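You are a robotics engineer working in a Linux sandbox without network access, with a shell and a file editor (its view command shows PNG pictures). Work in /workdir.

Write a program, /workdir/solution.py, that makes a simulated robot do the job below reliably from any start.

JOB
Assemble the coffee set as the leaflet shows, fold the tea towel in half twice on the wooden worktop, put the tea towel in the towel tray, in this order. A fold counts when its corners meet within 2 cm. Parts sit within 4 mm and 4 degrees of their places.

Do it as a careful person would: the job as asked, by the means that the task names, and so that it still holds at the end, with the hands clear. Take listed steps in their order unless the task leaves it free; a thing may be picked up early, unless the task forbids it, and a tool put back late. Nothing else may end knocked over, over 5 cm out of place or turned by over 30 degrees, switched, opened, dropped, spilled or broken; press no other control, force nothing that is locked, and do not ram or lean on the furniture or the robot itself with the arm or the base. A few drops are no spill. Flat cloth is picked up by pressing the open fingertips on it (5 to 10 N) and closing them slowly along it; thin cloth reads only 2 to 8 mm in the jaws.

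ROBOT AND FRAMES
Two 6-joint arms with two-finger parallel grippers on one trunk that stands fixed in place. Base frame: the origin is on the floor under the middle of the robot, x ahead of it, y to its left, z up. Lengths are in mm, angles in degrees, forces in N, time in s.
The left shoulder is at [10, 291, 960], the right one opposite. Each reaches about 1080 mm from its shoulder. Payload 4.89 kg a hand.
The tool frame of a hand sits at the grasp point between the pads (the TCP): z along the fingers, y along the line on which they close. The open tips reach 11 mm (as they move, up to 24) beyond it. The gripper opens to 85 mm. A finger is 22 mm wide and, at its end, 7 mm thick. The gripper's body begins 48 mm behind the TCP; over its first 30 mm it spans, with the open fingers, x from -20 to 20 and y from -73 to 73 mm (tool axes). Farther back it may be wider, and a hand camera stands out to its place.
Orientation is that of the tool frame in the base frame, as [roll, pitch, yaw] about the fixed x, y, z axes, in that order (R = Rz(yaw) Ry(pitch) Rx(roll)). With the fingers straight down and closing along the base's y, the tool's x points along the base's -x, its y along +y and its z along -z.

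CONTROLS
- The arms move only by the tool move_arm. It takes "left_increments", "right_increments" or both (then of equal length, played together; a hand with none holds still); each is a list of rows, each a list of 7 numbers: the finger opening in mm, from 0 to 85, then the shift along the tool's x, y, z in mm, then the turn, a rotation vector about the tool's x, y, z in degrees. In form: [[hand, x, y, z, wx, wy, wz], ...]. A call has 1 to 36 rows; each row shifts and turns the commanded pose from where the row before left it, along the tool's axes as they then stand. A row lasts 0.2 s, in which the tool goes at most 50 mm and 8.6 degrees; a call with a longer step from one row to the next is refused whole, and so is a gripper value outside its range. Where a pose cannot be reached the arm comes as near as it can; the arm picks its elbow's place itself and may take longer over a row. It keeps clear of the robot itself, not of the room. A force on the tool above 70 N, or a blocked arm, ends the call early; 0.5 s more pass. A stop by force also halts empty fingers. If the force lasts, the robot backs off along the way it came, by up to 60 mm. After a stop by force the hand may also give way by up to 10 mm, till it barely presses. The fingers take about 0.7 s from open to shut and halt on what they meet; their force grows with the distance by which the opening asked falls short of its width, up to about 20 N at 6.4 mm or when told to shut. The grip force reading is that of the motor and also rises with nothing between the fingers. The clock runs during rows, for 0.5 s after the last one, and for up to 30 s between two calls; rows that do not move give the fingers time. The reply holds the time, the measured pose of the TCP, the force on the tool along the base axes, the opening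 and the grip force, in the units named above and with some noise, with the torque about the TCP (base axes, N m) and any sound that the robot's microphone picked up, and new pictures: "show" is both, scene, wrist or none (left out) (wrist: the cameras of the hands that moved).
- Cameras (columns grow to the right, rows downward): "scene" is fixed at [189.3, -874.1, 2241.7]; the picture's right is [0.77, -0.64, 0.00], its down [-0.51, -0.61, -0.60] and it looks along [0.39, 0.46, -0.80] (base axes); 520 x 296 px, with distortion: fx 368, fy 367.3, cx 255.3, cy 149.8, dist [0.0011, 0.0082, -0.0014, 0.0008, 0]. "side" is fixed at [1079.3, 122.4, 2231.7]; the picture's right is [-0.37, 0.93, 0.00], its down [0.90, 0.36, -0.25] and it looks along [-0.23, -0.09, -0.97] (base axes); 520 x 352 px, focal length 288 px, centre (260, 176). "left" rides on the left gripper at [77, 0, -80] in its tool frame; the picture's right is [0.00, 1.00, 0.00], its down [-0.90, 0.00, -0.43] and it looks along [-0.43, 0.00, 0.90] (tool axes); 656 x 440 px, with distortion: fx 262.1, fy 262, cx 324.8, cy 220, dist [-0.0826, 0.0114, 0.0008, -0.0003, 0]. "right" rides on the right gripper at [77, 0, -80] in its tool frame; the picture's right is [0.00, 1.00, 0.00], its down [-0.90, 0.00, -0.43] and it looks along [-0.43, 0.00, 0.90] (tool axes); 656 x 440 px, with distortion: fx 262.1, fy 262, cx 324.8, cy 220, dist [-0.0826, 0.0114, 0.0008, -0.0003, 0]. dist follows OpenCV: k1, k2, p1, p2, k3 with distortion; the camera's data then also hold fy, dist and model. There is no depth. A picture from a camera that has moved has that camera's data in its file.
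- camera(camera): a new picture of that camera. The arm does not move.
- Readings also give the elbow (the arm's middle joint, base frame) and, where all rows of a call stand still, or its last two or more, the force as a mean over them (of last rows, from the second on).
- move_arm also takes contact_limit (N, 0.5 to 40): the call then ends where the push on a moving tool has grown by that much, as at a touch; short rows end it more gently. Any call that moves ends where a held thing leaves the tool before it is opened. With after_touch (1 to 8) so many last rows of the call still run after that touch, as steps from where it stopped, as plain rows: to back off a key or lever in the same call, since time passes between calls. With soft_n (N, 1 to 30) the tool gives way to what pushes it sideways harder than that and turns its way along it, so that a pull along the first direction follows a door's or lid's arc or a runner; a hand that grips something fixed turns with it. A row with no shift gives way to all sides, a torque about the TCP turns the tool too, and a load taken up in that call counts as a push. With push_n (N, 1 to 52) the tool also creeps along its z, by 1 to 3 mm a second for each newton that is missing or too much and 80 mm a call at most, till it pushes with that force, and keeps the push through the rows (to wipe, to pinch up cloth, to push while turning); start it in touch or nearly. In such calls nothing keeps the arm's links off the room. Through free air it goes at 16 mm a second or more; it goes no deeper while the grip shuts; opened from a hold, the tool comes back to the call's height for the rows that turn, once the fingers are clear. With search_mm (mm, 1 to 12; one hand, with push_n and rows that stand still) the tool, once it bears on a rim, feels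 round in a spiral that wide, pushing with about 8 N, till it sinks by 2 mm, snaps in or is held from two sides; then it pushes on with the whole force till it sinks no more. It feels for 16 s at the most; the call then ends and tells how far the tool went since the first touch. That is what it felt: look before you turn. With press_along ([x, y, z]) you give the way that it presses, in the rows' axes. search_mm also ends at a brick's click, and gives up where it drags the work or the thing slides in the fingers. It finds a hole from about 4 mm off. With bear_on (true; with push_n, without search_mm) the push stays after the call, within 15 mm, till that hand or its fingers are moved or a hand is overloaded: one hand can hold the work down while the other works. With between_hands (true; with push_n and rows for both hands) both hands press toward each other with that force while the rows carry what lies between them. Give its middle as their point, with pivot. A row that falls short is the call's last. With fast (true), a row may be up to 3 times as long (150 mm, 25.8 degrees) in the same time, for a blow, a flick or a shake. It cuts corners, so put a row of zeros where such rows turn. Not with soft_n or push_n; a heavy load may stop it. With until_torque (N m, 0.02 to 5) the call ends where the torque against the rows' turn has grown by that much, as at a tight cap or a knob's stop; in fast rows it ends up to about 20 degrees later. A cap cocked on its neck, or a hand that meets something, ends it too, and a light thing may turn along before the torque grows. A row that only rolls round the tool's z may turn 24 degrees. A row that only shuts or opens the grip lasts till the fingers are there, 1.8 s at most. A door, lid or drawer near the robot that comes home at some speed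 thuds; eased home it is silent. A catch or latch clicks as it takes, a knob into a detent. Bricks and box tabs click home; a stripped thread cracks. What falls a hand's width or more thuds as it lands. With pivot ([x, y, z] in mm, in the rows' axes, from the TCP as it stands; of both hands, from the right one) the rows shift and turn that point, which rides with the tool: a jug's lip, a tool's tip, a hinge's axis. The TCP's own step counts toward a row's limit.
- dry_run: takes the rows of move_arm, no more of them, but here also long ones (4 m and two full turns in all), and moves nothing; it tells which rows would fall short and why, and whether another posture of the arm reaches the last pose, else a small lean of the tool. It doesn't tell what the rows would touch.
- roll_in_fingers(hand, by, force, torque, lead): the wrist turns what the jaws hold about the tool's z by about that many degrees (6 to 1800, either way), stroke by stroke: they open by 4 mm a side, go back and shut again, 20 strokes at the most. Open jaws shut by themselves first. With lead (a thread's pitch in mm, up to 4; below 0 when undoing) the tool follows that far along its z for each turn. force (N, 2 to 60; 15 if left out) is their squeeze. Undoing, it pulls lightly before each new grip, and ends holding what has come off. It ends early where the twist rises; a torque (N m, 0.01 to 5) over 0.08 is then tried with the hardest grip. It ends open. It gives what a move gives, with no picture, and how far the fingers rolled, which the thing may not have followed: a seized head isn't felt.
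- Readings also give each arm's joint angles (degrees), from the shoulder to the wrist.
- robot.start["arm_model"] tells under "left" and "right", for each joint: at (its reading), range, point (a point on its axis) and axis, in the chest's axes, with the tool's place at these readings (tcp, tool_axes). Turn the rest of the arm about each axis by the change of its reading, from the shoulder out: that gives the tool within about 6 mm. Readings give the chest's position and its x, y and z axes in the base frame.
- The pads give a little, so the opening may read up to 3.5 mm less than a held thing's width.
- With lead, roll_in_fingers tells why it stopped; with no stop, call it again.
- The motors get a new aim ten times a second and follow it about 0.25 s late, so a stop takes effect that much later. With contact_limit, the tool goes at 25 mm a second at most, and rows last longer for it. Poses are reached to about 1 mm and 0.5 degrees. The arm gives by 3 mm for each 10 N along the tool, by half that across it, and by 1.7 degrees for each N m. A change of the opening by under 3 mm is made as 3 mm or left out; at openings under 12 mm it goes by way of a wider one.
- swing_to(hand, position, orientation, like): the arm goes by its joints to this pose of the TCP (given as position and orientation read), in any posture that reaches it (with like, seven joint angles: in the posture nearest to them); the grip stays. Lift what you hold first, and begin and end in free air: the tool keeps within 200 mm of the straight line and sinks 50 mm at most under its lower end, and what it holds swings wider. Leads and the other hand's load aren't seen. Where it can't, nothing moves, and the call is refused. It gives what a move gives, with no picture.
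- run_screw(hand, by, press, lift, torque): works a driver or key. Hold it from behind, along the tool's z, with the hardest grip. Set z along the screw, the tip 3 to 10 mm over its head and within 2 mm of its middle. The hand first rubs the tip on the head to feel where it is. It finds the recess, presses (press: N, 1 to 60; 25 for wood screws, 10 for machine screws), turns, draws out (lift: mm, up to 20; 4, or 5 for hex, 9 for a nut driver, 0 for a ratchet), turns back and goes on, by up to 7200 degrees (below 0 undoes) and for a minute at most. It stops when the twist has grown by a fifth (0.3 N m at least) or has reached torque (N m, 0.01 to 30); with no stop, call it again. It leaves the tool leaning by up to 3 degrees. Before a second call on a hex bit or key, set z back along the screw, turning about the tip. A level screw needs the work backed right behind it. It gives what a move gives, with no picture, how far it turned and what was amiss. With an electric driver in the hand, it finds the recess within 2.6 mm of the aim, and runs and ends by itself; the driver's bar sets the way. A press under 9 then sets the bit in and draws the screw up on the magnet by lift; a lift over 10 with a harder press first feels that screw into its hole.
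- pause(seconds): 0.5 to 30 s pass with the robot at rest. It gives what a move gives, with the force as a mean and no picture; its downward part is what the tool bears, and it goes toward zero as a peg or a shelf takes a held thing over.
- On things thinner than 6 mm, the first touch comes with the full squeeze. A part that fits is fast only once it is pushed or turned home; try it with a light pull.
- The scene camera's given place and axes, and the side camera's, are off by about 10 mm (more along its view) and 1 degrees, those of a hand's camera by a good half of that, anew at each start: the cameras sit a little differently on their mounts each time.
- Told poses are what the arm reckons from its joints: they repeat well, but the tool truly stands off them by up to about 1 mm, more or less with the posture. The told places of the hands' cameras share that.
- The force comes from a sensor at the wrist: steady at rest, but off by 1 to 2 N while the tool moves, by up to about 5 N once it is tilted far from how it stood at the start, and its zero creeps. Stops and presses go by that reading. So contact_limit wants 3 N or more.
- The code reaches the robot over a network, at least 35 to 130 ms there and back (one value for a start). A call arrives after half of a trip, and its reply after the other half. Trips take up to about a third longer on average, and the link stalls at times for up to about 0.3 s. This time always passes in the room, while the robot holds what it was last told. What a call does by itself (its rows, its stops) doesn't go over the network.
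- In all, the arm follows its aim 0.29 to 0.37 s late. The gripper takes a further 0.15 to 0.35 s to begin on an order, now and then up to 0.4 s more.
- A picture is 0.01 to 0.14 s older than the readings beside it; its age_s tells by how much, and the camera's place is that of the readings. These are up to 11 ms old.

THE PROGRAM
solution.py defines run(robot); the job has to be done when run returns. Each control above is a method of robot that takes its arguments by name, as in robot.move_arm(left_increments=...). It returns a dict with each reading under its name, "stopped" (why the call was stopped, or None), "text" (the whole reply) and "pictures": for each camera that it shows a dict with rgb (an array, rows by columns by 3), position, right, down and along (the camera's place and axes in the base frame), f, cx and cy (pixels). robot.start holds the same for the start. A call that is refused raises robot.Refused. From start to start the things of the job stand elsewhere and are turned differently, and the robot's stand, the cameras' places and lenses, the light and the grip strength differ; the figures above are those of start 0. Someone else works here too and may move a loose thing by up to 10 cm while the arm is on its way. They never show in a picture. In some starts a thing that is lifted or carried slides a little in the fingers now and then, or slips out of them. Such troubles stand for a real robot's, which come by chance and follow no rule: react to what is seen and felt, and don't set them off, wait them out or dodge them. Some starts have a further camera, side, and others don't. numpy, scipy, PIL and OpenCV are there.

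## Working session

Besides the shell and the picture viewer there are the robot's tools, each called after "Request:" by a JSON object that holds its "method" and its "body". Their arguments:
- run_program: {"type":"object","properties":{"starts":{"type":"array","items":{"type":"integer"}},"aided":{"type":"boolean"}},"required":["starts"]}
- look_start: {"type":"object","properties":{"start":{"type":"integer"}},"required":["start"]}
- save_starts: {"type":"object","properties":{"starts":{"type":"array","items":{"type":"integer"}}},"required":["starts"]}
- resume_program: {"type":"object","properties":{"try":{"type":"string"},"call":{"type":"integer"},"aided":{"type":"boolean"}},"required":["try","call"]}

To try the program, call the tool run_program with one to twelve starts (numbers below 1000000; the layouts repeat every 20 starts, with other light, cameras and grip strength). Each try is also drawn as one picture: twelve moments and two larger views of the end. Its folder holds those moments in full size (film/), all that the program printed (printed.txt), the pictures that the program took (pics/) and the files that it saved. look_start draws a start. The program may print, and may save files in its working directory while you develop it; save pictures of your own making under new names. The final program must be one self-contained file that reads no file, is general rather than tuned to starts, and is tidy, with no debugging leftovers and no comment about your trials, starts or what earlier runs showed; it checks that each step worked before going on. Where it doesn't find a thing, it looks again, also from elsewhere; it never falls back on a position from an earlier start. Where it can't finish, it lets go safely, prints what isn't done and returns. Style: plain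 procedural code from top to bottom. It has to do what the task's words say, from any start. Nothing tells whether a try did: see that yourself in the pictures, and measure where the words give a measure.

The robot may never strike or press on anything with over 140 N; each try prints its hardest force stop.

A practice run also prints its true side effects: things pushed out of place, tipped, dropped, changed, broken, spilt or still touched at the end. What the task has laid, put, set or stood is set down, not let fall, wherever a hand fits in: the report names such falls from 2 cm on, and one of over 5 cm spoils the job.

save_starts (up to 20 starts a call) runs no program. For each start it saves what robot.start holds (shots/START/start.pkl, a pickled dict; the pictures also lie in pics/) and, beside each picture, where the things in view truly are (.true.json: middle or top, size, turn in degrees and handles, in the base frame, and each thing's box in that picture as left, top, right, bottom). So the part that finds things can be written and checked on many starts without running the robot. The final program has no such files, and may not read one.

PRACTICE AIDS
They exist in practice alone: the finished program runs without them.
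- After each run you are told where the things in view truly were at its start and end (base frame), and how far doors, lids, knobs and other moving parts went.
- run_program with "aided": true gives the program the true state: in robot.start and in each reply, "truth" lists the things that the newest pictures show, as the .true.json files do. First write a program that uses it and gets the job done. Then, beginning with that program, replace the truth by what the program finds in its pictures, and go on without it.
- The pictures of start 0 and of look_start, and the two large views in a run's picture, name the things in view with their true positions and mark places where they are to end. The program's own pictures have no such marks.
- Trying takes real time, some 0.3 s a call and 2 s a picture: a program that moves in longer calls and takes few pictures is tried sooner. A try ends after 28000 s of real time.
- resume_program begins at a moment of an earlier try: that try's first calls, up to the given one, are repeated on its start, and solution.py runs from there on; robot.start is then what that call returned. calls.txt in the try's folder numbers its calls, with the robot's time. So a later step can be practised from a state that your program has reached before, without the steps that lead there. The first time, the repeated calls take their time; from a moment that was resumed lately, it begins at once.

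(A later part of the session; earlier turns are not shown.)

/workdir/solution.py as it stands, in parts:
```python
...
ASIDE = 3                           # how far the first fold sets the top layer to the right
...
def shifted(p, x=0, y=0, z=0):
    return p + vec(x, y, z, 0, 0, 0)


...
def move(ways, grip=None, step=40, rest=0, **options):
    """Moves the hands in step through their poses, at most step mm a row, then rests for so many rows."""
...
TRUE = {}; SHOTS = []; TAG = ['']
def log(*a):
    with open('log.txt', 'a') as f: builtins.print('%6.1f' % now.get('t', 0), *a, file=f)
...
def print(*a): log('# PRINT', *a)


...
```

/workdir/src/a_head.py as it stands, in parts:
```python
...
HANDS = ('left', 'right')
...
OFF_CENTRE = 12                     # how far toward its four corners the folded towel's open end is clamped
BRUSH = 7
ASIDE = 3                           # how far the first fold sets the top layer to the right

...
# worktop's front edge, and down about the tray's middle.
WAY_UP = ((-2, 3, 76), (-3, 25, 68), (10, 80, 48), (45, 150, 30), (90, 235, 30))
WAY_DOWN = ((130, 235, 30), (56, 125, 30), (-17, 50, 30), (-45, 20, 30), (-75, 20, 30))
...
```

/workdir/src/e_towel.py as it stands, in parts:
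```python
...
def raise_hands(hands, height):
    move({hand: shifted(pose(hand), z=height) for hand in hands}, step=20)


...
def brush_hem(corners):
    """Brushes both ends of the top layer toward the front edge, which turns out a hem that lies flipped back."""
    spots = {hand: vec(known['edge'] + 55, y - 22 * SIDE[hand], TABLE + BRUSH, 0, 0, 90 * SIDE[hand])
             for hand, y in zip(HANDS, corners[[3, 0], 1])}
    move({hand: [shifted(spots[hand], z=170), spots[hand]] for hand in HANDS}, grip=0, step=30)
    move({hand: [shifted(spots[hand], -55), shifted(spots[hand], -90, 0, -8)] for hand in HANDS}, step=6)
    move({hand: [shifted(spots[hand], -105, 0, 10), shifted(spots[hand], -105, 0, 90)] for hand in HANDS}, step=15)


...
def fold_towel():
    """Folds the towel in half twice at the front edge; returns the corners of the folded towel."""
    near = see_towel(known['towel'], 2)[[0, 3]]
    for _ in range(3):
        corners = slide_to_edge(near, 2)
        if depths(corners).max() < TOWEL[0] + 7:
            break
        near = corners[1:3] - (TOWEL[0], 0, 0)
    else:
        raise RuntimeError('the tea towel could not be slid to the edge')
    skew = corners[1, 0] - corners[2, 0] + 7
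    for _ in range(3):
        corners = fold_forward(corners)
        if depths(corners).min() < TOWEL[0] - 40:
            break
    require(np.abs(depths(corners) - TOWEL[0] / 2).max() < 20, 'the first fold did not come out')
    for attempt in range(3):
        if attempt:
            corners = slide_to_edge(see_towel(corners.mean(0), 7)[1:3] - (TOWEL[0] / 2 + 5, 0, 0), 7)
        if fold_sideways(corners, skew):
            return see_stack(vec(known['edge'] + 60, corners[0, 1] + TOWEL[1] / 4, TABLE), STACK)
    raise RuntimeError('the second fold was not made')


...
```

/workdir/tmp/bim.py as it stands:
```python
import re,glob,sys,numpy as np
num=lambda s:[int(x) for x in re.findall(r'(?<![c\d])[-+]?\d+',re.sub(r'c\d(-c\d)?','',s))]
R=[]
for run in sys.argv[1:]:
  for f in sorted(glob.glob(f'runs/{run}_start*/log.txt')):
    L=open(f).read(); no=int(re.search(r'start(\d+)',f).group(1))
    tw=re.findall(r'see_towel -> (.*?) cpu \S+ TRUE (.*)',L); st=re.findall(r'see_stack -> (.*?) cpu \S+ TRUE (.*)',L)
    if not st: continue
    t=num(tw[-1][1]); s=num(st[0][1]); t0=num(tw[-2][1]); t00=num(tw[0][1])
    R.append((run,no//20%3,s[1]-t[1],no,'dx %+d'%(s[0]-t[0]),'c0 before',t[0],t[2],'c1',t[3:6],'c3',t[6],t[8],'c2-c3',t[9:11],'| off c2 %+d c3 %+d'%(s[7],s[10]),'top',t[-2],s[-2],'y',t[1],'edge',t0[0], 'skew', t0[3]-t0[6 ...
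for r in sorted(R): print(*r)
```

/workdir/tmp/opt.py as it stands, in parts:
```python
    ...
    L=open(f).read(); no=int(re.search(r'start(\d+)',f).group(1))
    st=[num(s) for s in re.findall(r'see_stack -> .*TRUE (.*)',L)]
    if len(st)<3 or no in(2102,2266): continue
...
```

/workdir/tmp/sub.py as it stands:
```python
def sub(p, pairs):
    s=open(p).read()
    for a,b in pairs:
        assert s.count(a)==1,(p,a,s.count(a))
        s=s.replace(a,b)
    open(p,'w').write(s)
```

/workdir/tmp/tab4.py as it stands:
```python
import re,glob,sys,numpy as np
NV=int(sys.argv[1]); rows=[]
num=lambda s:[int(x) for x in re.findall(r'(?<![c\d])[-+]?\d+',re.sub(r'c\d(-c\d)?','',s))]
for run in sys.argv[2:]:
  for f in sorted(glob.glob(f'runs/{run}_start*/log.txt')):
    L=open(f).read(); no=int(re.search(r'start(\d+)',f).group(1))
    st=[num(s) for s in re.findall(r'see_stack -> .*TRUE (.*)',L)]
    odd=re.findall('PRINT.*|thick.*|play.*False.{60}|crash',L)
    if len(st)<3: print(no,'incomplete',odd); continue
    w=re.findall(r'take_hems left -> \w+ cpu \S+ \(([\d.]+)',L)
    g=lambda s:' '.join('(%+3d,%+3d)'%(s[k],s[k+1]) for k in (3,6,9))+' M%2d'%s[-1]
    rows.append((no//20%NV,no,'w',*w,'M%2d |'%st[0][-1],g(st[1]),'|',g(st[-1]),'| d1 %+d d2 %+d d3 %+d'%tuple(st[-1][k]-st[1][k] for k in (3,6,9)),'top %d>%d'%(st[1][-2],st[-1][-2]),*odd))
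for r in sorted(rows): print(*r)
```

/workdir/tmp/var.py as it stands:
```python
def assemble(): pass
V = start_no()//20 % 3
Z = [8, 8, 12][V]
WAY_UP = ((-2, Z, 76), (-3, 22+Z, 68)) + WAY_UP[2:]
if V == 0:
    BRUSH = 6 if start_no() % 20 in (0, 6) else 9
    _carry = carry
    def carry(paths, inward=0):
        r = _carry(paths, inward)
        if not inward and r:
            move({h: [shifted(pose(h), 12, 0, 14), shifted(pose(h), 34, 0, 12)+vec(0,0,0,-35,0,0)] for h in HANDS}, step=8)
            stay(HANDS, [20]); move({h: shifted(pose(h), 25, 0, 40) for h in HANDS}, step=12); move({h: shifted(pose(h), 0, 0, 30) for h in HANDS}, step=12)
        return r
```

Request:
{"method": "run_program", "body": {"starts": [2340,2342,2346,2355,2360,2362,2366,2375,2380,2382,2386,2395], "aided": true}}

```text
start 2340: the program ran to its end; ended at 261 s after 83 calls; force stops 0; side effects: none; picture: runs/071_start2340/film.png
truly, at the start (base frame, mm): serving board middle [790.0, -372.0, 916.0], turned -84.0 degrees; tasting glass middle [705.0, -215.0, 945.0], turned 51.0 degrees; filter saucer middle [912.0, -424.0, 919.0], turned -157.0 degrees; filter chamber middle [664.0, -522.0, 936.0], turned 176.0 degrees; filter press middle [765.0, -549.0, 930.0], turned -149.0 degrees; filter lid middle [666.0, -414.0, 923.0], turned 2.0 degrees; milk pot middle [814.0, -162.0, 932.0], turned -63.0 degrees; tea towel middle [883.0, 91.0, 911.0], its own corners [[720.0, -110.0, 911.0], [1021.0, -120.0, 911.0], [1039.0, 283.0, 911.0], [738.0, 292.0, 911.0]], 100% lying open; wooden worktop top [890.0, -9.0, 910.0], turned -90.0 degrees; towel tray top [823.0, 460.0, 914.0], turned -91.0 degrees
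truly, at the end (base frame, mm): serving board middle [790.0, -372.0, 916.0], turned -84.0 degrees; tasting glass middle [705.0, -215.0, 945.0], turned 51.0 degrees; filter saucer middle [912.0, -424.0, 919.0], turned -157.0 degrees; filter chamber middle [664.0, -522.0, 936.0], turned 176.0 degrees; filter press middle [765.0, -549.0, 930.0], turned -149.0 degrees; filter lid middle [666.0, -414.0, 923.0], turned 2.0 degrees; milk pot middle [814.0, -162.0, 932.0], turned -63.0 degrees; tea towel middle [828.0, 466.0, 919.0], its own corners [[734.0, 511.0, 915.0], [737.0, 532.0, 931.0], [729.0, 531.0, 932.0], [733.0, 527.0, 936.0]], 27% lying open; wooden worktop top [890.0, -9.0, 910.0], turned -90.0 degrees; towel tray top [823.0, 460.0, 914.0], turned -91.0 degrees
truly, parts that move: top sink unit drawer slides from 0 (shut) to 475 (open) mm: 0 at the start, 0 to 0 on the way, 0 at the end; second sink unit drawer slides from 0 (shut) to 475 (open) mm: 0 at the start, 0 to 0 on the way, 0 at the end; third sink unit drawer slides from 0 (shut) to 475 (open) mm: 0 at the start, 0 to 0 on the way, 0 at the end; tap lever turns from 0 (shut) to 40 (open) degrees: 0 at the start, 0 to 0 on the way, 0 at the end; tap spout turns from 0 (shut) to 60 (open) degrees: 0 at the start, 0 to 0 on the way, 0 at the end

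start 2342: the program ran to its end; ended at 257 s after 83 calls; force stops 0; side effects: none; picture: runs/071_start2342/film.png
truly, at the start (base frame, mm): serving board middle [737.0, -395.0, 916.0], turned -85.0 degrees; tasting glass middle [905.0, -456.0, 945.0], turned 89.0 degrees; filter saucer middle [837.0, -570.0, 919.0], turned -160.0 degrees; filter chamber middle [891.0, -311.0, 936.0], turned -90.0 degrees; filter press middle [638.0, -535.0, 930.0], turned -180.0 degrees; filter lid middle [624.0, -246.0, 923.0], turned 11.0 degrees; milk pot middle [862.0, -215.0, 932.0], turned -155.0 degrees; tea towel middle [817.0, 44.0, 911.0], its own corners [[659.0, -161.0, 911.0], [961.0, -163.0, 911.0], [968.0, 240.0, 911.0], [667.0, 241.0, 911.0]], 100% lying open; wooden worktop top [890.0, -59.0, 910.0], turned -90.0 degrees; towel tray top [803.0, 401.0, 914.0], turned -89.0 degrees
truly, at the end (base frame, mm): serving board middle [737.0, -395.0, 916.0], turned -85.0 degrees; tasting glass middle [905.0, -456.0, 945.0], turned 89.0 degrees; filter saucer middle [837.0, -570.0, 919.0], turned -160.0 degrees; filter chamber middle [891.0, -311.0, 936.0], turned -90.0 degrees; filter press middle [638.0, -535.0, 930.0], turned -180.0 degrees; filter lid middle [624.0, -246.0, 923.0], turned 11.0 degrees; milk pot middle [862.0, -215.0, 932.0], turned -155.0 degrees; tea towel middle [805.0, 403.0, 919.0], its own corners [[701.0, 477.0, 915.0], [708.0, 465.0, 926.0], [707.0, 469.0, 928.0], [713.0, 467.0, 931.0]], 26% lying open; wooden worktop top [890.0, -59.0, 910.0], turned -90.0 degrees; towel tray top [803.0, 401.0, 914.0], turned -89.0 degrees; towel tray middle [803.0, 401.0, 925.0], turned -89.0 degrees
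truly, parts that move: top sink unit drawer slides from 0 (shut) to 475 (open) mm: 0 at the start, 0 to 0 on the way, 0 at the end; tap spout turns from 0 (shut) to 60 (open) degrees: 0 at the start, 0 to 0 on the way, 0 at the end; second sink unit drawer slides from 0 (shut) to 475 (open) mm: 0 at the start, 0 to 0 on the way, 0 at the end; third sink unit drawer slides from 0 (shut) to 475 (open) mm: 0 at the start, 0 to 0 on the way, 0 at the end

start 2346: the program ran to its end; ended at 132 s after 41 calls; force stops 0; side effects: tea towel on the floor; picture: runs/071_start2346/film.png
truly, at the start (base frame, mm): serving board middle [795.0, -364.0, 916.0], turned -99.0 degrees; tasting glass middle [906.0, -289.0, 945.0], turned -164.0 degrees; filter saucer middle [816.0, -512.0, 919.0], turned 9.0 degrees; filter chamber middle [808.0, -159.0, 936.0], turned 131.0 degrees; filter press middle [692.0, -501.0, 931.0], turned 27.0 degrees; filter lid middle [898.0, -374.0, 923.0], turned -174.0 degrees; milk pot middle [658.0, -427.0, 932.0], turned -5.0 degrees; tea towel middle [870.0, 101.0, 911.0], its own corners [[712.0, -104.0, 911.0], [1013.0, -107.0, 911.0], [1022.0, 296.0, 911.0], [721.0, 298.0, 911.0]], 100% lying open; wooden worktop top [890.0, -9.0, 910.0], turned -90.0 degrees; towel tray top [762.0, 459.0, 914.0], turned -91.0 degrees
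truly, at the end (base frame, mm): serving board middle [795.0, -364.0, 916.0], turned -99.0 degrees; tasting glass middle [906.0, -289.0, 945.0], turned -164.0 degrees; filter saucer middle [816.0, -512.0, 919.0], turned 9.0 degrees; filter chamber middle [808.0, -159.0, 936.0], turned 131.0 degrees; filter press middle [692.0, -501.0, 931.0], turned 27.0 degrees; filter lid middle [898.0, -374.0, 923.0], turned -174.0 degrees; milk pot middle [658.0, -427.0, 932.0], turned -5.0 degrees; tea towel middle [522.0, 71.0, 11.0], its own corners [[536.0, 21.0, 1.0], [627.0, 202.0, 3.0], [472.0, -44.0, 4.0], [515.0, -126.0, 1.0]], 39% lying open; wooden worktop top [890.0, -9.0, 910.0], turned -90.0 degrees; towel tray top [762.0, 459.0, 914.0], turned -91.0 degrees; towel tray middle [762.0, 459.0, 925.0], turned -91.0 degrees
truly, parts that move: top sink unit drawer slides from 0 (shut) to 475 (open) mm: 0 at the start, 0 to 0 on the way, 0 at the end; second sink unit drawer slides from 0 (shut) to 475 (open) mm: 0 at the start, 0 to 0 on the way, 0 at the end; third sink unit drawer slides from 0 (shut) to 475 (open) mm: 0 at the start, 0 to 0 on the way, 0 at the end

start 2355: the program ran to its end; ended at 270 s after 82 calls; force stops 0; side effects: none; picture: runs/071_start2355/film.png
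truly, at the start (base frame, mm): serving board middle [884.0, -240.0, 916.0], turned 105.0 degrees; tasting glass middle [661.0, -336.0, 945.0], turned 40.0 degrees; filter saucer middle [879.0, -547.0, 919.0], turned -64.0 degrees; filter chamber middle [902.0, -427.0, 936.0], turned -100.0 degrees; filter press middle [779.0, -416.0, 930.0], turned -161.0 degrees; filter lid middle [757.0, -214.0, 923.0], turned 54.0 degrees; milk pot middle [671.0, -425.0, 932.0], turned 17.0 degrees; tea towel middle [870.0, 101.0, 911.0], its own corners [[712.0, -104.0, 911.0], [1013.0, -107.0, 911.0], [1022.0, 296.0, 911.0], [721.0, 298.0, 911.0]], 100% lying open; wooden worktop top [890.0, -9.0, 910.0], turned -90.0 degrees; towel tray top [777.0, 450.0, 914.0], turned -93.0 degrees
truly, at the end (base frame, mm): serving board middle [884.0, -240.0, 916.0], turned 105.0 degrees; tasting glass middle [661.0, -336.0, 945.0], turned 40.0 degrees; filter saucer middle [879.0, -547.0, 919.0], turned -64.0 degrees; filter chamber middle [902.0, -427.0, 936.0], turned -100.0 degrees; filter press middle [779.0, -416.0, 930.0], turned -161.0 degrees; filter lid middle [757.0, -214.0, 923.0], turned 54.0 degrees; milk pot middle [671.0, -425.0, 932.0], turned 17.0 degrees; tea towel middle [785.0, 457.0, 918.0], its own corners [[678.0, 525.0, 915.0], [685.0, 512.0, 929.0], [686.0, 523.0, 928.0], [696.0, 525.0, 934.0]], 27% lying open; wooden worktop top [890.0, -9.0, 910.0], turned -90.0 degrees; towel tray top [777.0, 450.0, 914.0], turned -93.0 degrees; towel tray middle [777.0, 450.0, 925.0], turned -93.0 degrees
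truly, parts that move: top sink unit drawer slides from 0 (shut) to 475 (open) mm: 0 at the start, 0 to 0 on the way, 0 at the end; second sink unit drawer slides from 0 (shut) to 475 (open) mm: 0 at the start, 0 to 0 on the way, 0 at the end; third sink unit drawer slides from 0 (shut) to 475 (open) mm: 0 at the start, 0 to 0 on the way, 0 at the end; tap spout turns from 0 (shut) to 60 (open) degrees: 0 at the start, 0 to 0 on the way, 0 at the end

start 2360: the program ran to its end; ended at 200 s after 61 calls; force stops 0; side effects: none; picture: runs/071_start2360/film.png
truly, at the start (base frame, mm): serving board middle [790.0, -372.0, 916.0], turned -84.0 degrees; tasting glass middle [705.0, -215.0, 945.0], turned 51.0 degrees; filter saucer middle [912.0, -424.0, 919.0], turned -157.0 degrees; filter chamber middle [664.0, -522.0, 936.0], turned 176.0 degrees; filter press middle [765.0, -549.0, 930.0], turned -149.0 degrees; filter lid middle [666.0, -414.0, 923.0], turned 2.0 degrees; milk pot middle [814.0, -162.0, 932.0], turned -63.0 degrees; tea towel middle [883.0, 91.0, 911.0], its own corners [[720.0, -110.0, 911.0], [1021.0, -120.0, 911.0], [1039.0, 283.0, 911.0], [738.0, 292.0, 911.0]], 100% lying open; wooden worktop top [890.0, -9.0, 910.0], turned -90.0 degrees; towel tray top [823.0, 460.0, 914.0], turned -91.0 degrees
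truly, at the end (base frame, mm): serving board middle [790.0, -372.0, 916.0], turned -84.0 degrees; tasting glass middle [705.0, -215.0, 945.0], turned 51.0 degrees; filter saucer middle [912.0, -424.0, 919.0], turned -157.0 degrees; filter chamber middle [664.0, -522.0, 936.0], turned 176.0 degrees; filter press middle [765.0, -549.0, 930.0], turned -149.0 degrees; filter lid middle [666.0, -414.0, 923.0], turned 2.0 degrees; milk pot middle [814.0, -162.0, 932.0], turned -63.0 degrees; tea towel middle [831.0, 467.0, 918.0], its own corners [[721.0, 532.0, 915.0], [725.0, 526.0, 926.0], [727.0, 527.0, 928.0], [739.0, 534.0, 929.0]], 26% lying open; wooden worktop top [890.0, -9.0, 910.0], turned -90.0 degrees; towel tray top [823.0, 460.0, 914.0], turned -91.0 degrees
truly, parts that move: top sink unit drawer slides from 0 (shut) to 475 (open) mm: 0 at the start, 0 to 0 on the way, 0 at the end; second sink unit drawer slides from 0 (shut) to 475 (open) mm: 0 at the start, 0 to 0 on the way, 0 at the end; third sink unit drawer slides from 0 (shut) to 475 (open) mm: 0 at the start, 0 to 0 on the way, 0 at the end; tap lever turns from 0 (shut) to 40 (open) degrees: 0 at the start, 0 to 0 on the way, 0 at the end; tap spout turns from 0 (shut) to 60 (open) degrees: 0 at the start, 0 to 0 on the way, 0 at the end

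start 2362: the program ran to its end; ended at 202 s after 62 calls; force stops 0; side effects: none; picture: runs/071_start2362/film.png
truly, at the start (base frame, mm): serving board middle [737.0, -395.0, 916.0], turned -85.0 degrees; tasting glass middle [905.0, -456.0, 945.0], turned 89.0 degrees; filter saucer middle [837.0, -570.0, 919.0], turned -160.0 degrees; filter chamber middle [891.0, -311.0, 936.0], turned -90.0 degrees; filter press middle [638.0, -535.0, 930.0], turned -180.0 degrees; filter lid middle [624.0, -246.0, 923.0], turned 11.0 degrees; milk pot middle [862.0, -215.0, 932.0], turned -155.0 degrees; tea towel middle [817.0, 44.0, 911.0], its own corners [[659.0, -161.0, 911.0], [961.0, -163.0, 911.0], [968.0, 240.0, 911.0], [667.0, 241.0, 911.0]], 100% lying open; wooden worktop top [890.0, -59.0, 910.0], turned -90.0 degrees; towel tray top [803.0, 401.0, 914.0], turned -89.0 degrees
truly, at the end (base frame, mm): serving board middle [737.0, -395.0, 916.0], turned -85.0 degrees; tasting glass middle [905.0, -456.0, 945.0], turned 89.0 degrees; filter saucer middle [837.0, -570.0, 919.0], turned -160.0 degrees; filter chamber middle [891.0, -311.0, 936.0], turned -90.0 degrees; filter press middle [638.0, -535.0, 930.0], turned -180.0 degrees; filter lid middle [624.0, -246.0, 923.0], turned 11.0 degrees; milk pot middle [862.0, -215.0, 932.0], turned -155.0 degrees; tea towel middle [807.0, 405.0, 919.0], its own corners [[702.0, 475.0, 915.0], [710.0, 471.0, 926.0], [709.0, 475.0, 928.0], [715.0, 474.0, 931.0]], 25% lying open; wooden worktop top [890.0, -59.0, 910.0], turned -90.0 degrees; towel tray top [803.0, 401.0, 914.0], turned -89.0 degrees; towel tray middle [803.0, 401.0, 925.0], turned -89.0 degrees
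truly, parts that move: top sink unit drawer slides from 0 (shut) to 475 (open) mm: 0 at the start, 0 to 0 on the way, 0 at the end; tap spout turns from 0 (shut) to 60 (open) degrees: 0 at the start, 0 to 0 on the way, 0 at the end; second sink unit drawer slides from 0 (shut) to 475 (open) mm: 0 at the start, 0 to 0 on the way, 0 at the end; third sink unit drawer slides from 0 (shut) to 475 (open) mm: 0 at the start, 0 to 0 on the way, 0 at the end

start 2366: the program ran to its end; ended at 196 s after 60 calls; force stops 0; side effects: none; picture: runs/071_start2366/film.png
truly, at the start (base frame, mm): serving board middle [795.0, -364.0, 916.0], turned -99.0 degrees; tasting glass middle [906.0, -289.0, 945.0], turned -164.0 degrees; filter saucer middle [816.0, -512.0, 919.0], turned 9.0 degrees; filter chamber middle [808.0, -159.0, 936.0], turned 131.0 degrees; filter press middle [692.0, -501.0, 931.0], turned 27.0 degrees; filter lid middle [898.0, -374.0, 923.0], turned -174.0 degrees; milk pot middle [658.0, -427.0, 932.0], turned -5.0 degrees; tea towel middle [870.0, 101.0, 911.0], its own corners [[712.0, -104.0, 911.0], [1013.0, -107.0, 911.0], [1022.0, 296.0, 911.0], [721.0, 298.0, 911.0]], 100% lying open; wooden worktop top [890.0, -9.0, 910.0], turned -90.0 degrees; towel tray top [762.0, 459.0, 914.0], turned -91.0 degrees
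truly, at the end (base frame, mm): serving board middle [795.0, -364.0, 916.0], turned -99.0 degrees; tasting glass middle [906.0, -289.0, 945.0], turned -164.0 degrees; filter saucer middle [816.0, -512.0, 919.0], turned 9.0 degrees; filter chamber middle [808.0, -159.0, 936.0], turned 131.0 degrees; filter press middle [692.0, -501.0, 931.0], turned 27.0 degrees; filter lid middle [898.0, -374.0, 923.0], turned -174.0 degrees; milk pot middle [658.0, -427.0, 932.0], turned -5.0 degrees; tea towel middle [767.0, 457.0, 918.0], its own corners [[662.0, 520.0, 915.0], [667.0, 515.0, 924.0], [665.0, 529.0, 922.0], [675.0, 533.0, 928.0]], 27% lying open; wooden worktop top [890.0, -9.0, 910.0], turned -90.0 degrees; towel tray top [762.0, 459.0, 914.0], turned -91.0 degrees; towel tray middle [762.0, 459.0, 925.0], turned -91.0 degrees
truly, parts that move: top sink unit drawer slides from 0 (shut) to 475 (open) mm: 0 at the start, 0 to 0 on the way, 0 at the end; second sink unit drawer slides from 0 (shut) to 475 (open) mm: 0 at the start, 0 to 0 on the way, 0 at the end; third sink unit drawer slides from 0 (shut) to 475 (open) mm: 0 at the start, 0 to 0 on the way, 0 at the end

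start 2375: the program ran to its end; ended at 241 s after 75 calls; force stops 0; side effects: none; picture: runs/071_start2375/film.png
truly, at the start (base frame, mm): serving board middle [884.0, -240.0, 916.0], turned 105.0 degrees; tasting glass middle [661.0, -336.0, 945.0], turned 40.0 degrees; filter saucer middle [879.0, -547.0, 919.0], turned -64.0 degrees; filter chamber middle [902.0, -427.0, 936.0], turned -100.0 degrees; filter press middle [779.0, -416.0, 930.0], turned -161.0 degrees; filter lid middle [757.0, -214.0, 923.0], turned 54.0 degrees; milk pot middle [671.0, -425.0, 932.0], turned 17.0 degrees; tea towel middle [870.0, 101.0, 911.0], its own corners [[712.0, -104.0, 911.0], [1013.0, -107.0, 911.0], [1022.0, 296.0, 911.0], [721.0, 298.0, 911.0]], 100% lying open; wooden worktop top [890.0, -9.0, 910.0], turned -90.0 degrees; towel tray top [777.0, 450.0, 914.0], turned -93.0 degrees
truly, at the end (base frame, mm): serving board middle [884.0, -240.0, 916.0], turned 105.0 degrees; tasting glass middle [661.0, -336.0, 945.0], turned 40.0 degrees; filter saucer middle [879.0, -547.0, 919.0], turned -64.0 degrees; filter chamber middle [902.0, -427.0, 936.0], turned -100.0 degrees; filter press middle [779.0, -416.0, 930.0], turned -161.0 degrees; filter lid middle [757.0, -214.0, 923.0], turned 54.0 degrees; milk pot middle [671.0, -425.0, 932.0], turned 17.0 degrees; tea towel middle [772.0, 450.0, 919.0], its own corners [[688.0, 531.0, 915.0], [694.0, 529.0, 923.0], [673.0, 531.0, 915.0], [680.0, 530.0, 932.0]], 27% lying open; wooden worktop top [890.0, -9.0, 910.0], turned -90.0 degrees; towel tray top [777.0, 450.0, 914.0], turned -93.0 degrees; towel tray middle [777.0, 450.0, 925.0], turned -93.0 degrees
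truly, parts that move: top sink unit drawer slides from 0 (shut) to 475 (open) mm: 0 at the start, 0 to 0 on the way, 0 at the end; second sink unit drawer slides from 0 (shut) to 475 (open) mm: 0 at the start, 0 to 0 on the way, 0 at the end; third sink unit drawer slides from 0 (shut) to 475 (open) mm: 0 at the start, 0 to 0 on the way, 0 at the end; tap spout turns from 0 (shut) to 60 (open) degrees: 0 at the start, 0 to 0 on the way, 0 at the end

start 2380: the program ran to its end; ended at 274 s after 88 calls; force stops 0; side effects: none; picture: runs/071_start2380/film.png
truly, at the start (base frame, mm): serving board middle [790.0, -372.0, 916.0], turned -84.0 degrees; tasting glass middle [705.0, -215.0, 945.0], turned 51.0 degrees; filter saucer middle [912.0, -424.0, 919.0], turned -157.0 degrees; filter chamber middle [664.0, -522.0, 936.0], turned 176.0 degrees; filter press middle [765.0, -549.0, 930.0], turned -149.0 degrees; filter lid middle [666.0, -414.0, 923.0], turned 2.0 degrees; milk pot middle [814.0, -162.0, 932.0], turned -63.0 degrees; tea towel middle [883.0, 91.0, 911.0], its own corners [[720.0, -110.0, 911.0], [1021.0, -120.0, 911.0], [1039.0, 283.0, 911.0], [738.0, 292.0, 911.0]], 100% lying open; wooden worktop top [890.0, -9.0, 910.0], turned -90.0 degrees; towel tray top [823.0, 460.0, 914.0], turned -91.0 degrees
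truly, at the end (base frame, mm): serving board middle [790.0, -372.0, 916.0], turned -84.0 degrees; tasting glass middle [705.0, -215.0, 945.0], turned 51.0 degrees; filter saucer middle [912.0, -424.0, 919.0], turned -157.0 degrees; filter chamber middle [664.0, -522.0, 936.0], turned 176.0 degrees; filter press middle [765.0, -549.0, 930.0], turned -149.0 degrees; filter lid middle [666.0, -414.0, 923.0], turned 2.0 degrees; milk pot middle [814.0, -162.0, 932.0], turned -63.0 degrees; tea towel middle [823.0, 467.0, 920.0], its own corners [[733.0, 539.0, 915.0], [737.0, 532.0, 925.0], [722.0, 533.0, 924.0], [732.0, 535.0, 932.0]], 26% lying open; wooden worktop top [890.0, -9.0, 910.0], turned -90.0 degrees; towel tray top [823.0, 460.0, 914.0], turned -91.0 degrees
truly, parts that move: top sink unit drawer slides from 0 (shut) to 475 (open) mm: 0 at the start, 0 to 0 on the way, 0 at the end; second sink unit drawer slides from 0 (shut) to 475 (open) mm: 0 at the start, 0 to 0 on the way, 0 at the end; third sink unit drawer slides from 0 (shut) to 475 (open) mm: 0 at the start, 0 to 0 on the way, 0 at the end; tap lever turns from 0 (shut) to 40 (open) degrees: 0 at the start, 0 to 0 on the way, 0 at the end; tap spout turns from 0 (shut) to 60 (open) degrees: 0 at the start, 0 to 0 on the way, 0 at the end

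start 2382: the program ran to its end; ended at 209 s after 60 calls; force stops 0; side effects: none; picture: runs/071_start2382/film.png
truly, at the start (base frame, mm): serving board middle [737.0, -395.0, 916.0], turned -85.0 degrees; tasting glass middle [905.0, -456.0, 945.0], turned 89.0 degrees; filter saucer middle [837.0, -570.0, 919.0], turned -160.0 degrees; filter chamber middle [891.0, -311.0, 936.0], turned -90.0 degrees; filter press middle [638.0, -535.0, 930.0], turned -180.0 degrees; filter lid middle [624.0, -246.0, 923.0], turned 11.0 degrees; milk pot middle [862.0, -215.0, 932.0], turned -155.0 degrees; tea towel middle [817.0, 44.0, 911.0], its own corners [[659.0, -161.0, 911.0], [961.0, -163.0, 911.0], [968.0, 240.0, 911.0], [667.0, 241.0, 911.0]], 100% lying open; wooden worktop top [890.0, -59.0, 910.0], turned -90.0 degrees; towel tray top [803.0, 401.0, 914.0], turned -89.0 degrees
truly, at the end (base frame, mm): serving board middle [737.0, -395.0, 916.0], turned -85.0 degrees; tasting glass middle [905.0, -456.0, 945.0], turned 89.0 degrees; filter saucer middle [837.0, -570.0, 919.0], turned -160.0 degrees; filter chamber middle [891.0, -311.0, 936.0], turned -90.0 degrees; filter press middle [638.0, -535.0, 930.0], turned -180.0 degrees; filter lid middle [624.0, -246.0, 923.0], turned 11.0 degrees; milk pot middle [862.0, -215.0, 932.0], turned -155.0 degrees; tea towel middle [812.0, 410.0, 918.0], its own corners [[697.0, 461.0, 915.0], [703.0, 458.0, 926.0], [704.0, 466.0, 927.0], [716.0, 471.0, 930.0]], 27% lying open; wooden worktop top [890.0, -59.0, 910.0], turned -90.0 degrees; towel tray top [803.0, 401.0, 914.0], turned -89.0 degrees; towel tray middle [803.0, 401.0, 925.0], turned -89.0 degrees
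truly, parts that move: tap spout turns from 0 (shut) to 60 (open) degrees: 0 at the start, 0 to 0 on the way, 0 at the end; top sink unit drawer slides from 0 (shut) to 475 (open) mm: 0 at the start, 0 to 0 on the way, 0 at the end; second sink unit drawer slides from 0 (shut) to 475 (open) mm: 0 at the start, 0 to 0 on the way, 0 at the end; third sink unit drawer slides from 0 (shut) to 475 (open) mm: 0 at the start, 0 to 0 on the way, 0 at the end

start 2386: the program ran to its end; ended at 195 s after 60 calls; force stops 0; side effects: none; picture: runs/071_start2386/film.png
truly, at the start (base frame, mm): serving board middle [795.0, -364.0, 916.0], turned -99.0 degrees; tasting glass middle [906.0, -289.0, 945.0], turned -164.0 degrees; filter saucer middle [816.0, -512.0, 919.0], turned 9.0 degrees; filter chamber middle [808.0, -159.0, 936.0], turned 131.0 degrees; filter press middle [692.0, -501.0, 931.0], turned 27.0 degrees; filter lid middle [898.0, -374.0, 923.0], turned -174.0 degrees; milk pot middle [658.0, -427.0, 932.0], turned -5.0 degrees; tea towel middle [870.0, 101.0, 911.0], its own corners [[712.0, -104.0, 911.0], [1013.0, -107.0, 911.0], [1022.0, 296.0, 911.0], [721.0, 298.0, 911.0]], 100% lying open; wooden worktop top [890.0, -9.0, 910.0], turned -90.0 degrees; towel tray top [762.0, 459.0, 914.0], turned -91.0 degrees
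truly, at the end (base frame, mm): serving board middle [795.0, -364.0, 916.0], turned -99.0 degrees; tasting glass middle [906.0, -289.0, 945.0], turned -164.0 degrees; filter saucer middle [816.0, -512.0, 919.0], turned 9.0 degrees; filter chamber middle [808.0, -159.0, 936.0], turned 131.0 degrees; filter press middle [692.0, -501.0, 931.0], turned 27.0 degrees; filter lid middle [898.0, -374.0, 923.0], turned -174.0 degrees; milk pot middle [658.0, -427.0, 932.0], turned -5.0 degrees; tea towel middle [767.0, 461.0, 919.0], its own corners [[661.0, 530.0, 915.0], [666.0, 526.0, 926.0], [671.0, 532.0, 926.0], [677.0, 528.0, 931.0]], 26% lying open; wooden worktop top [890.0, -9.0, 910.0], turned -90.0 degrees; towel tray top [762.0, 459.0, 914.0], turned -91.0 degrees; towel tray middle [762.0, 459.0, 925.0], turned -91.0 degrees
truly, parts that move: top sink unit drawer slides from 0 (shut) to 475 (open) mm: 0 at the start, 0 to 0 on the way, 0 at the end; second sink unit drawer slides from 0 (shut) to 475 (open) mm: 0 at the start, 0 to 0 on the way, 0 at the end; third sink unit drawer slides from 0 (shut) to 475 (open) mm: 0 at the start, 0 to 0 on the way, 0 at the end; tap spout turns from 0 (shut) to 60 (open) degrees: 0 at the start, 0 to 0 on the way, 0 at the end

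start 2395: the program ran to its end; ended at 201 s after 60 calls; force stops 0; side effects: none; picture: runs/071_start2395/film.png
truly, at the start (base frame, mm): serving board middle [884.0, -240.0, 916.0], turned 105.0 degrees; tasting glass middle [661.0, -336.0, 945.0], turned 40.0 degrees; filter saucer middle [879.0, -547.0, 919.0], turned -64.0 degrees; filter chamber middle [902.0, -427.0, 936.0], turned -100.0 degrees; filter press middle [779.0, -416.0, 930.0], turned -161.0 degrees; filter lid middle [757.0, -214.0, 923.0], turned 54.0 degrees; milk pot middle [671.0, -425.0, 932.0], turned 17.0 degrees; tea towel middle [870.0, 101.0, 911.0], its own corners [[712.0, -104.0, 911.0], [1013.0, -107.0, 911.0], [1022.0, 296.0, 911.0], [721.0, 298.0, 911.0]], 100% lying open; wooden worktop top [890.0, -9.0, 910.0], turned -90.0 degrees; towel tray top [777.0, 450.0, 914.0], turned -93.0 degrees
truly, at the end (base frame, mm): serving board middle [884.0, -240.0, 916.0], turned 105.0 degrees; tasting glass middle [661.0, -336.0, 945.0], turned 40.0 degrees; filter saucer middle [879.0, -547.0, 919.0], turned -64.0 degrees; filter chamber middle [902.0, -427.0, 936.0], turned -100.0 degrees; filter press middle [779.0, -416.0, 930.0], turned -161.0 degrees; filter lid middle [757.0, -214.0, 923.0], turned 54.0 degrees; milk pot middle [671.0, -425.0, 932.0], turned 17.0 degrees; tea towel middle [784.0, 456.0, 918.0], its own corners [[676.0, 515.0, 915.0], [686.0, 504.0, 927.0], [681.0, 522.0, 925.0], [691.0, 523.0, 933.0]], 27% lying open; wooden worktop top [890.0, -9.0, 910.0], turned -90.0 degrees; towel tray top [777.0, 450.0, 914.0], turned -93.0 degrees; towel tray middle [777.0, 450.0, 925.0], turned -93.0 degrees
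truly, parts that move: top sink unit drawer slides from 0 (shut) to 475 (open) mm: 0 at the start, 0 to 0 on the way, 0 at the end; second sink unit drawer slides from 0 (shut) to 475 (open) mm: 0 at the start, 0 to 0 on the way, 0 at the end; third sink unit drawer slides from 0 (shut) to 475 (open) mm: 0 at the start, 0 to 0 on the way, 0 at the end; tap spout turns from 0 (shut) to 60 (open) degrees: 0 at the start, 0 to 0 on the way, 0 at the end
```

```bash
cd /workdir; python3 tmp/tab4.py 3 071; for s in 2340 2342 2346 2355; do echo == $s; grep -E "see_towel|take_hems right|PRINT|see_stack" runs/071_start$s/log.txt | grep -v play | sed -n 3,9p | sed -E 's/cpu [0-9.]+ //' | cut -c1-170; done
```

```text
2346 incomplete ['PRINT Not done: fold the tea towel, put the tea towel in the tray (the tea towel was not found lying flat).']
0 2340 w 3.2 M14 | ( +3, -8) ( -6,-11) ( -6,-16) M17 | ( +3,+21) ( -5,+20) ( -1,+16) M21 | d1 +0 d2 +1 d3 +5 top 21>26
0 2342 w 3.9 M 7 | ( +3,-12) ( -1, -9) ( +0,-13) M13 | ( +7,-12) ( +6, -8) (+12,-10) M16 | d1 +4 d2 +7 d3 +12 top 27>29
0 2355 w 3.5 M 9 | ( +5,-10) ( +6, +0) ( +9, -3) M11 | ( +7,-13) ( +8, -2) (+18, +0) M18 | d1 +2 d2 +2 d3 +9 top 19>24
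1 2360 w 4.0 M10 | ( +4, -9) ( +5, -2) ( +9, -1) M10 | ( +4, -6) ( +6, -5) (+18, +2) M18 | d1 +0 d2 +1 d3 +9 top 19>23
1 2362 w 3.7 M 9 | ( +4, -7) ( -1, -4) ( +3, -6) M 8 | ( +8, -4) ( +7, +0) (+13, -1) M13 | d1 +4 d2 +8 d3 +10 top 22>23
1 2366 w 3.6 M15 | ( +4, -5) ( -1,+10) ( +2, +7) M16 | ( +5, -5) ( +3, +9) (+13,+13) M20 | d1 +1 d2 +4 d3 +11 top 20>23
1 2375 w 2.8 4.5 M15 | ( +2, -3) (-17, -1) (-12, -5) M19 | ( +6, -2) (-15, +0) ( -8, -1) M21 | d1 +4 d2 +2 d3 +4 top 24>24 thick ['right'] 6.5 thick ['left'] 4.5
2 2380 w 2.5 2.5 3.1 M14 | ( +1, -8) (-12, -3) ( -8, -7) M14 | ( +4, -7) (-11, -6) ( -1, -4) M15 | d1 +3 d2 +1 d3 +7 top 18>24
2 2382 w 4.0 M15 | ( +6, -4) ( +7, +8) (+11, +7) M13 | ( +6, -3) ( +7, +5) (+19,+10) M21 | d1 +0 d2 +0 d3 +8 top 21>22
2 2386 w 3.6 M 9 | ( +2, -7) ( +4, +0) ( +6, -6) M 8 | ( +5, -4) (+10, +2) (+16, -2) M16 | d1 +3 d2 +6 d3 +10 top 24>25
2 2395 w 3.5 M25 | (+11,-13) ( +3,+10) ( +6, +6) M24 | (+10,-11) ( +5, +7) (+15, +8) M20 | d1 -1 d2 +2 d3 +9 top 21>23
== 2340
  79.2 # see_towel -> (564,-107) (706,-105) (699,298) (561,283) TRUE c0(-13,-114,-7) c1(+64,+6,5) c3(-17,289,-4) c2-c3(+48,+0,6) top 18 MAX 64
  92.2 # take_hems right -> False (1.6, '')
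 121.4 # see_towel -> (567,-105) (672,-113) (703,288) (556,288) TRUE c0(-8,-107,-48) c1(-19,+2,-26) c3(-13,291,-2) c2-c3(-4,-2,9) top 15 MAX 19
 135.3 # see_towel -> (561,-109) (699,-109) (699,294) (553,283) TRUE c0(-17,-115,-14) c1(+5,+5,11) c3(-16,287,-8) c2-c3(-6,-1,1) top 15 MAX 7
 148.0 # take_hems right -> True (2.4, '')
 180.0 # see_stack -> (557,-124) (700,-113) (688,84) (550,68) TRUE c0(-12,-120,-21) c1(-5,+5,0) c2(-3,-2,1) c3(+3,-7,7) top 24 MAX 14
 202.8 # see_stack -> (612,-64) (815,-55) (801,100) (606,81) TRUE c0(38,89,1) c1(+3,-8,12) c2(-6,-11,6) c3(-6,-16,12) top 21 MAX 17
== 2342
  77.1 # see_towel -> (562,-154) (706,-155) (700,248) (561,234) TRUE c0(-13,-163,-7) c1(+64,+5,5) c3(-15,240,-1) c2-c3(+51,-1,4) top 18 MAX 64
  89.8 # take_hems right -> False (1.5, '')
 118.7 # see_towel -> (561,-153) (697,-155) (702,247) (556,238) TRUE c0(-18,-158,-17) c1(+11,+6,14) c3(-14,241,-1) c2-c3(-3,-2,10) top 15 MAX 13
 132.2 # see_towel -> (561,-153) (699,-155) (702,247) (555,238) TRUE c0(-18,-160,-14) c1(+14,+7,15) c3(-14,241,-1) c2-c3(-3,-1,10) top 15 MAX 16
 145.5 # take_hems right -> True (2.4, '')
 177.2 # see_stack -> (558,-167) (707,-160) (700,37) (545,26) TRUE c0(-14,-167,-14) c1(+4,+5,8) c2(+1,+0,10) c3(+7,+0,13) top 28 MAX 7
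 199.4 # see_stack -> (614,-109) (811,-108) (808,50) (610,35) TRUE c0(38,42,1) c1(+3,-12,11) c2(-1,-9,13) c3(+0,-13,15) top 27 MAX 13
== 2346
  81.2 # see_towel -> (561,-104) (705,-103) (702,299) (560,286) TRUE c0(-12,-112,-6) c1(+64,+5,5) c3(-14,290,-1) c2-c3(+48,+1,5) top 18 MAX 64
  94.7 # take_hems right -> False (1.5, '')
 127.4 # PRINT Not done: fold the tea towel, put the tea towel in the tray (the tea towel was not found lying flat).
== 2355
  84.9 # see_towel -> (561,-104) (705,-103) (701,300) (561,286) TRUE c0(-12,-112,-6) c1(+62,+5,5) c3(-13,290,-1) c2-c3(+47,+1,6) top 18 MAX 62
  98.3 # take_hems right -> False (1.8, '')
 128.0 # see_towel -> (552,-97) (687,-106) (703,296) (557,291) TRUE c0(-14,-107,-27) c1(-4,+6,5) c3(-11,291,-1) c2-c3(-1,+0,12) top 15 MAX 7
 140.8 # see_towel -> (560,-106) (699,-106) (698,297) (552,285) TRUE c0(-15,-114,-11) c1(+13,+8,14) c3(-14,287,-6) c2-c3(-5,+0,4) top 15 MAX 15
 154.5 # take_hems right -> True (2.4, '')
 187.5 # see_stack -> (553,-122) (700,-111) (681,89) (551,72) TRUE c0(-9,-129,-10) c1(+2,+7,7) c2(-6,+7,2) c3(-4,+8,11) top 19 MAX 9
 210.7 # see_stack -> (612,-65) (815,-47) (796,110) (601,83) TRUE c0(26,79,1) c1(+5,-10,11) c2(+6,+0,10) c3(+9,-3,18) top 19 MAX 11
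```

```bash
cd /workdir; python3 tmp/bim.py 071 | cut -c1-170; for s in 2366 2382 2395 2375; do echo == $s; grep -E "see_towel|pinch|take_hems right|see_stack" runs/071_start$s/log.txt | grep -v play | sed -n 2,7p | sed -E 's/cpu [0-9.]+ //' | cut -c1-170; done; python3 - <<'E'
import re,glob,numpy as np
num=lambda s:[int(x) for x in re.findall(r'(?<![c\d])[-+]?\d+',re.sub(r'c\d(-c\d)?','',s))]
for run in ('064','066','067','068','070','071'):
  R=[]
  for f in sorted(glob.glob(f'runs/{run}_start*/log.txt')):
    L=open(f).read(); st=[num(s) for s in re.findall(r'see_stack -> .*TRUE (.*)',L)]
    no=int(re.search(r'start(\d+)',f).group(1))
    if len(st)>=3: R.append((no//20%3,st[0][6],st[0][9],st[0][7],st[0][10],st[0][-1],st[-1][-1]))
  R=np.array(R)
  src=open(f.replace('log.txt','solution.py')).read()
  print(run,re.findall(r"SIDE_OVER = .*|\+ \d+\n    for _ in range\(3\)|^ASIDE = \S+",src,re.M))
  for v in sorted(set(R[:,0])):
    Q=R[R[:,0]==v]; print('  V',v,'c2x',Q[:,1],'c3y',Q[:,4],'table',Q[:,5],'tray',Q[:,6])
E
```

```text
071 0 -15 2355 dx +6 c0 before -15 -11 c1 [13, 8, 14] c3 -14 -6 c2-c3 [-5, 0] | off c2 +7 c3 +8 top 15 19 y -114 edge -14 skew 7
071 0 -7 2342 dx +4 c0 before -18 -14 c1 [14, 7, 15] c3 -14 -1 c2-c3 [-3, -1] | off c2 +0 c3 +0 top 15 28 y -160 edge -18 skew 25
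071 0 -5 2340 dx +5 c0 before -17 -14 c1 [5, 5, 11] c3 -16 -8 c2-c3 [-6, -1] | off c2 -2 c3 -7 top 15 24 y -115 edge -8 skew -6
071 1 -13 2360 dx +7 c0 before -15 -12 c1 [6, 4, 7] c3 -15 -7 c2-c3 [-2, 0] | off c2 +6 c3 +8 top 16 19 y -114 edge 561 skew 3
071 1 -6 2362 dx +7 c0 before -15 -15 c1 [-1, 4, 2] c3 -15 -6 c2-c3 [-1, 0] | off c2 +0 c3 +2 top 16 23 y -161 edge 561 skew 2
071 1 -1 2366 dx +4 c0 before -12 -8 c1 [6, 3, 8] c3 -15 -7 c2-c3 [-3, -1] | off c2 -1 c3 +0 top 16 20 y -112 edge 560 skew 1
071 1 7 2375 dx +1 c0 before -13 -9 c1 [7, 1, 8] c3 -11 -1 c2-c3 [-4, -3] | off c2 -8 c3 -12 top 15 25 y -111 edge 561 skew 1
071 2 -12 2382 dx +7 c0 before -12 -5 c1 [5, 5, 9] c3 -14 -1 c2-c3 [1, -1] | off c2 +7 c3 +10 top 16 21 y -163 edge 561 skew 0
071 2 -9 2395 dx +11 c0 before -12 -5 c1 [8, 3, 10] c3 -14 -4 c2-c3 [-3, -1] | off c2 +3 c3 +5 top 16 21 y -113 edge 561 skew 3
071 2 -8 2386 dx +4 c0 before -13 -8 c1 [6, 3, 8] c3 -11 0 c2-c3 [-2, -2] | off c2 +5 c3 +6 top 15 24 y -112 edge 560 skew 0
071 2 1 2380 dx +7 c0 before -16 -12 c1 [5, 2, 6] c3 -12 -1 c2-c3 [-3, -3] | off c2 -12 c3 -8 top 16 19 y -112 edge 560 skew 3
== 2366
  48.3 # see_towel -> (561,-107) (843,-107) (844,294) (560,292) TRUE (560,-113,-26) (845,-109,1) (844,294,1) (556,289,-24)
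  57.1 # pinch [left,right] 36 -> True [2.4, 2.4]
  71.1 # see_towel -> (561,-104) (702,-103) (695,300) (552,289) TRUE c0(-12,-112,-8) c1(+6,+3,8) c3(-15,289,-7) c2-c3(-3,-1,6) top 16 MAX 7
  84.4 # take_hems right -> True (2.4, '')
  90.7 # pinch [left] 24 -> True [3.6]
 116.2 # see_stack -> (548,-114) (695,-110) (694,92) (539,80) TRUE c0(-8,-113,-8) c1(+1,+5,7) c2(-13,-1,3) c3(-11,+0,11) top 20 MAX 15
== 2382
  50.4 # see_towel -> (561,-157) (844,-157) (846,244) (560,242) TRUE (561,-162,-26) (845,-159,1) (845,244,1) (556,240,-23)
  64.7 # pinch [left,right] 36 -> True [2.1, 2.1]
  79.2 # see_towel -> (562,-155) (704,-155) (700,249) (557,240) TRUE c0(-12,-163,-5) c1(+5,+5,9) c3(-14,240,-1) c2-c3(+1,-1,11) top 16 MAX 7
  92.7 # take_hems right -> True (2.3, '')
  99.4 # pinch [left] 24 -> True [2.7]
 125.8 # see_stack -> (552,-168) (704,-156) (680,43) (548,27) TRUE c0(-5,-175,-3) c1(+0,+7,10) c2(-12,+7,7) c3(-11,+10,15) top 21 MAX 15
== 2395
  49.1 # see_towel -> (561,-108) (845,-105) (843,294) (558,292) TRUE (561,-112,-24) (847,-107,1) (844,296,1) (556,289,-23)
  63.3 # pinch [left,right] 36 -> True [2.4, 1.9]
  77.0 # see_towel -> (562,-105) (704,-104) (698,298) (554,288) TRUE c0(-12,-113,-5) c1(+8,+3,10) c3(-14,289,-4) c2-c3(-3,-1,7) top 16 MAX 9
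  90.4 # take_hems right -> True (2.4, '')
  96.6 # pinch [left] 24 -> True [2.4]
 121.8 # see_stack -> (557,-120) (707,-109) (690,92) (540,70) TRUE c0(-1,-122,1) c1(+14,+12,10) c2(-9,+3,8) c3(-5,+5,18) top 21 MAX 25
== 2375
  49.4 # see_towel -> (562,-107) (844,-105) (844,295) (561,292) TRUE (561,-112,-26) (845,-107,1) (844,296,1) (556,290,-24)
  63.3 # pinch [left,right] 36 -> True [2.0, 2.0]
  77.2 # see_towel -> (562,-105) (703,-105) (702,298) (557,289) TRUE c0(-13,-111,-9) c1(+7,+1,8) c3(-11,291,-1) c2-c3(-4,-3,10) top 15 MAX 7
  92.3 # take_hems right -> True (2.5, '')
  98.7 # pinch [left] 24 -> True [2.5]
 124.4 # see_stack -> (555,-114) (707,-114) (714,80) (552,83) TRUE c0(-12,-104,-12) c1(+1,+2,5) c2(-2,-8,-1) c3(+5,-12,7) top 25 MAX 15
064 ['ASIDE = 3', "SIDE_OVER = {'left': -14, 'right': 11}", '+ 7\n    for _ in range(3)']
  V 1 c2x [-6 -4 -6 -4 -1 -6 -8 -6 -9 -5 -4 -9] c3y [-7  4  0  0  0  5 -7  6  4  0  3 -7] table [10  9  8  6  7  8 15  8 10 10  5 12] tray [ 9 15 13 15 14 16 13 16 14 12 17 11]
066 ['ASIDE = 3', "SIDE_OVER = {'left': -14, 'right': 12}", '+ 7\n    for _ in range(3)']
  V 0 c2x [-5 -8  7 -8] c3y [-8 -2 -6  0] table [14 12 13  8] tray [13 15 12 16]
  V 1 c2x [ -7  -7 -10  -3] c3y [ 7 -6 -1  6] table [11 13 13  7] tray [24 15 14 18]
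  V 2 c2x [-5 -7 -8 -8] c3y [0 8 7 5] table [ 6 22 17  9] tray [16 25 25 23]
067 ['ASIDE = 3', "SIDE_OVER = {'left': -14, 'right': 12}", '+ 7\n    for _ in range(3)']
  V 0 c2x [-4 -4 -7 -3] c3y [-5 -2  8  3] table [ 8  8 14  7] tray [ 7 15 20 15]
  V 1 c2x [ -3  -9  -8 -10] c3y [-5  2  7 -6] table [ 9 11 21 16] tray [ 9 18 15 13]
  V 2 c2x [-2 -1 -8] c3y [10  9  3] table [11  9  8] tray [14 10 13]
068 ['ASIDE = 7', "SIDE_OVER = {'left': -13, 'right': 16}", '+ 10\n    for _ in range(3)']
  V 0 c2x [ -7  -1  -8  -4  -4  -6   3   8 -13  -4  -6  -8] c3y [  4 -13  -7   2   5  -9 -10 -15  -8  -3 -11  -6] table [11 20 11 19 25 21 15 25 14  8 12 12] tray [11 22  9 17 22 21 16 30 14 10 10 12]
070 ['ASIDE = 3', "SIDE_OVER = {'left': -14, 'right': 13}", '+ 7\n    for _ in range(3)']
  V 2 c2x [ -2  -6  -8  -8  -2 -12  -4  -8  -6  -4  -6] c3y [-12  -5   9   3  -8  -8 -10   3   1   7   1] table [16  8 13  9 11 17 18  9  9  7  6] tray [14 10 21 15  8 19 19 17 16 16 12]
071 ['ASIDE = 3', "SIDE_OVER = {'left': -14, 'right': 13}", '+ 7\n    for _ in range(3)']
  V 0 c2x [-3  1 -6] c3y [-7  0  8] table [14  7  9] tray [21 16 18]
  V 1 c2x [ -6  -9 -13  -2] c3y [  8   2   0 -12] table [10  9 15 15] tray [18 13 20 21]
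  V 2 c2x [ -4 -12  -7  -9] c3y [-8 10  6  5] table [14 15  9 25] tray [15 21 16 20]
```

```bash
cd /workdir; python3 - <<'E'
exec(open('tmp/sub.py').read())
sub('src/e_towel.py',[
("TABLE + BRUSH, 0, 0","TABLE + 10, 0, 0"),
('''    move({hand: [shifted(spots[hand], -55), shifted(spots[hand], -90, 0, -8)] for hand in HANDS}, step=6)
    move({hand: [shifted(spots[hand], -105, 0, 10), shifted(spots[hand], -105, 0, 90)] for hand in HANDS}, step=15)
''','''    move({hand: [shifted(spots[hand], -55), shifted(spots[hand], -90, 0, -4), shifted(spots[hand], -105, 0, 10)]
          for hand in HANDS}, step=6)
    raise_hands(HANDS, 80)
'''),
("corners[2, 0] + 7\n","corners[2, 0] + 9\n")])
sub('src/a_head.py',[("BRUSH = 7\n",""),("'right': 13}","'right': 11}"),("((-2, 3, 76), (-3, 25, 68)","((-2, 6, 76), (-3, 28, 68)")])
E
: > tmp/var.py; ./mk.sh; cp solution.py cand_072.py; python3 -m pyflakes solution.py 2>&1 | head; grep -n "open(\|log(\|TRUE\|pickle" solution.py; cat tmp/gap.py
```

```text
1032 main.py
python3.13: No module named pyflakes
286:    log = np.log(picture['rgb'].astype(np.float32) + 6)
import sys,re,numpy as np,itertools
for line in sys.stdin:
    if not line.strip(): continue
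    no,rest=line.split(None,1); c=np.array(eval(rest))
    d=c[1:,:2]-c[0,:2]
    m=max(np.linalg.norm(a[:2]-b[:2]) for a,b in itertools.combinations(c,2))
    print(no,' '.join('(%+3d,%+3d)'%tuple(x) for x in d),'c3-c2 %+d'%(c[3,1]-c[2,1]),'max %.1f'%m)
```

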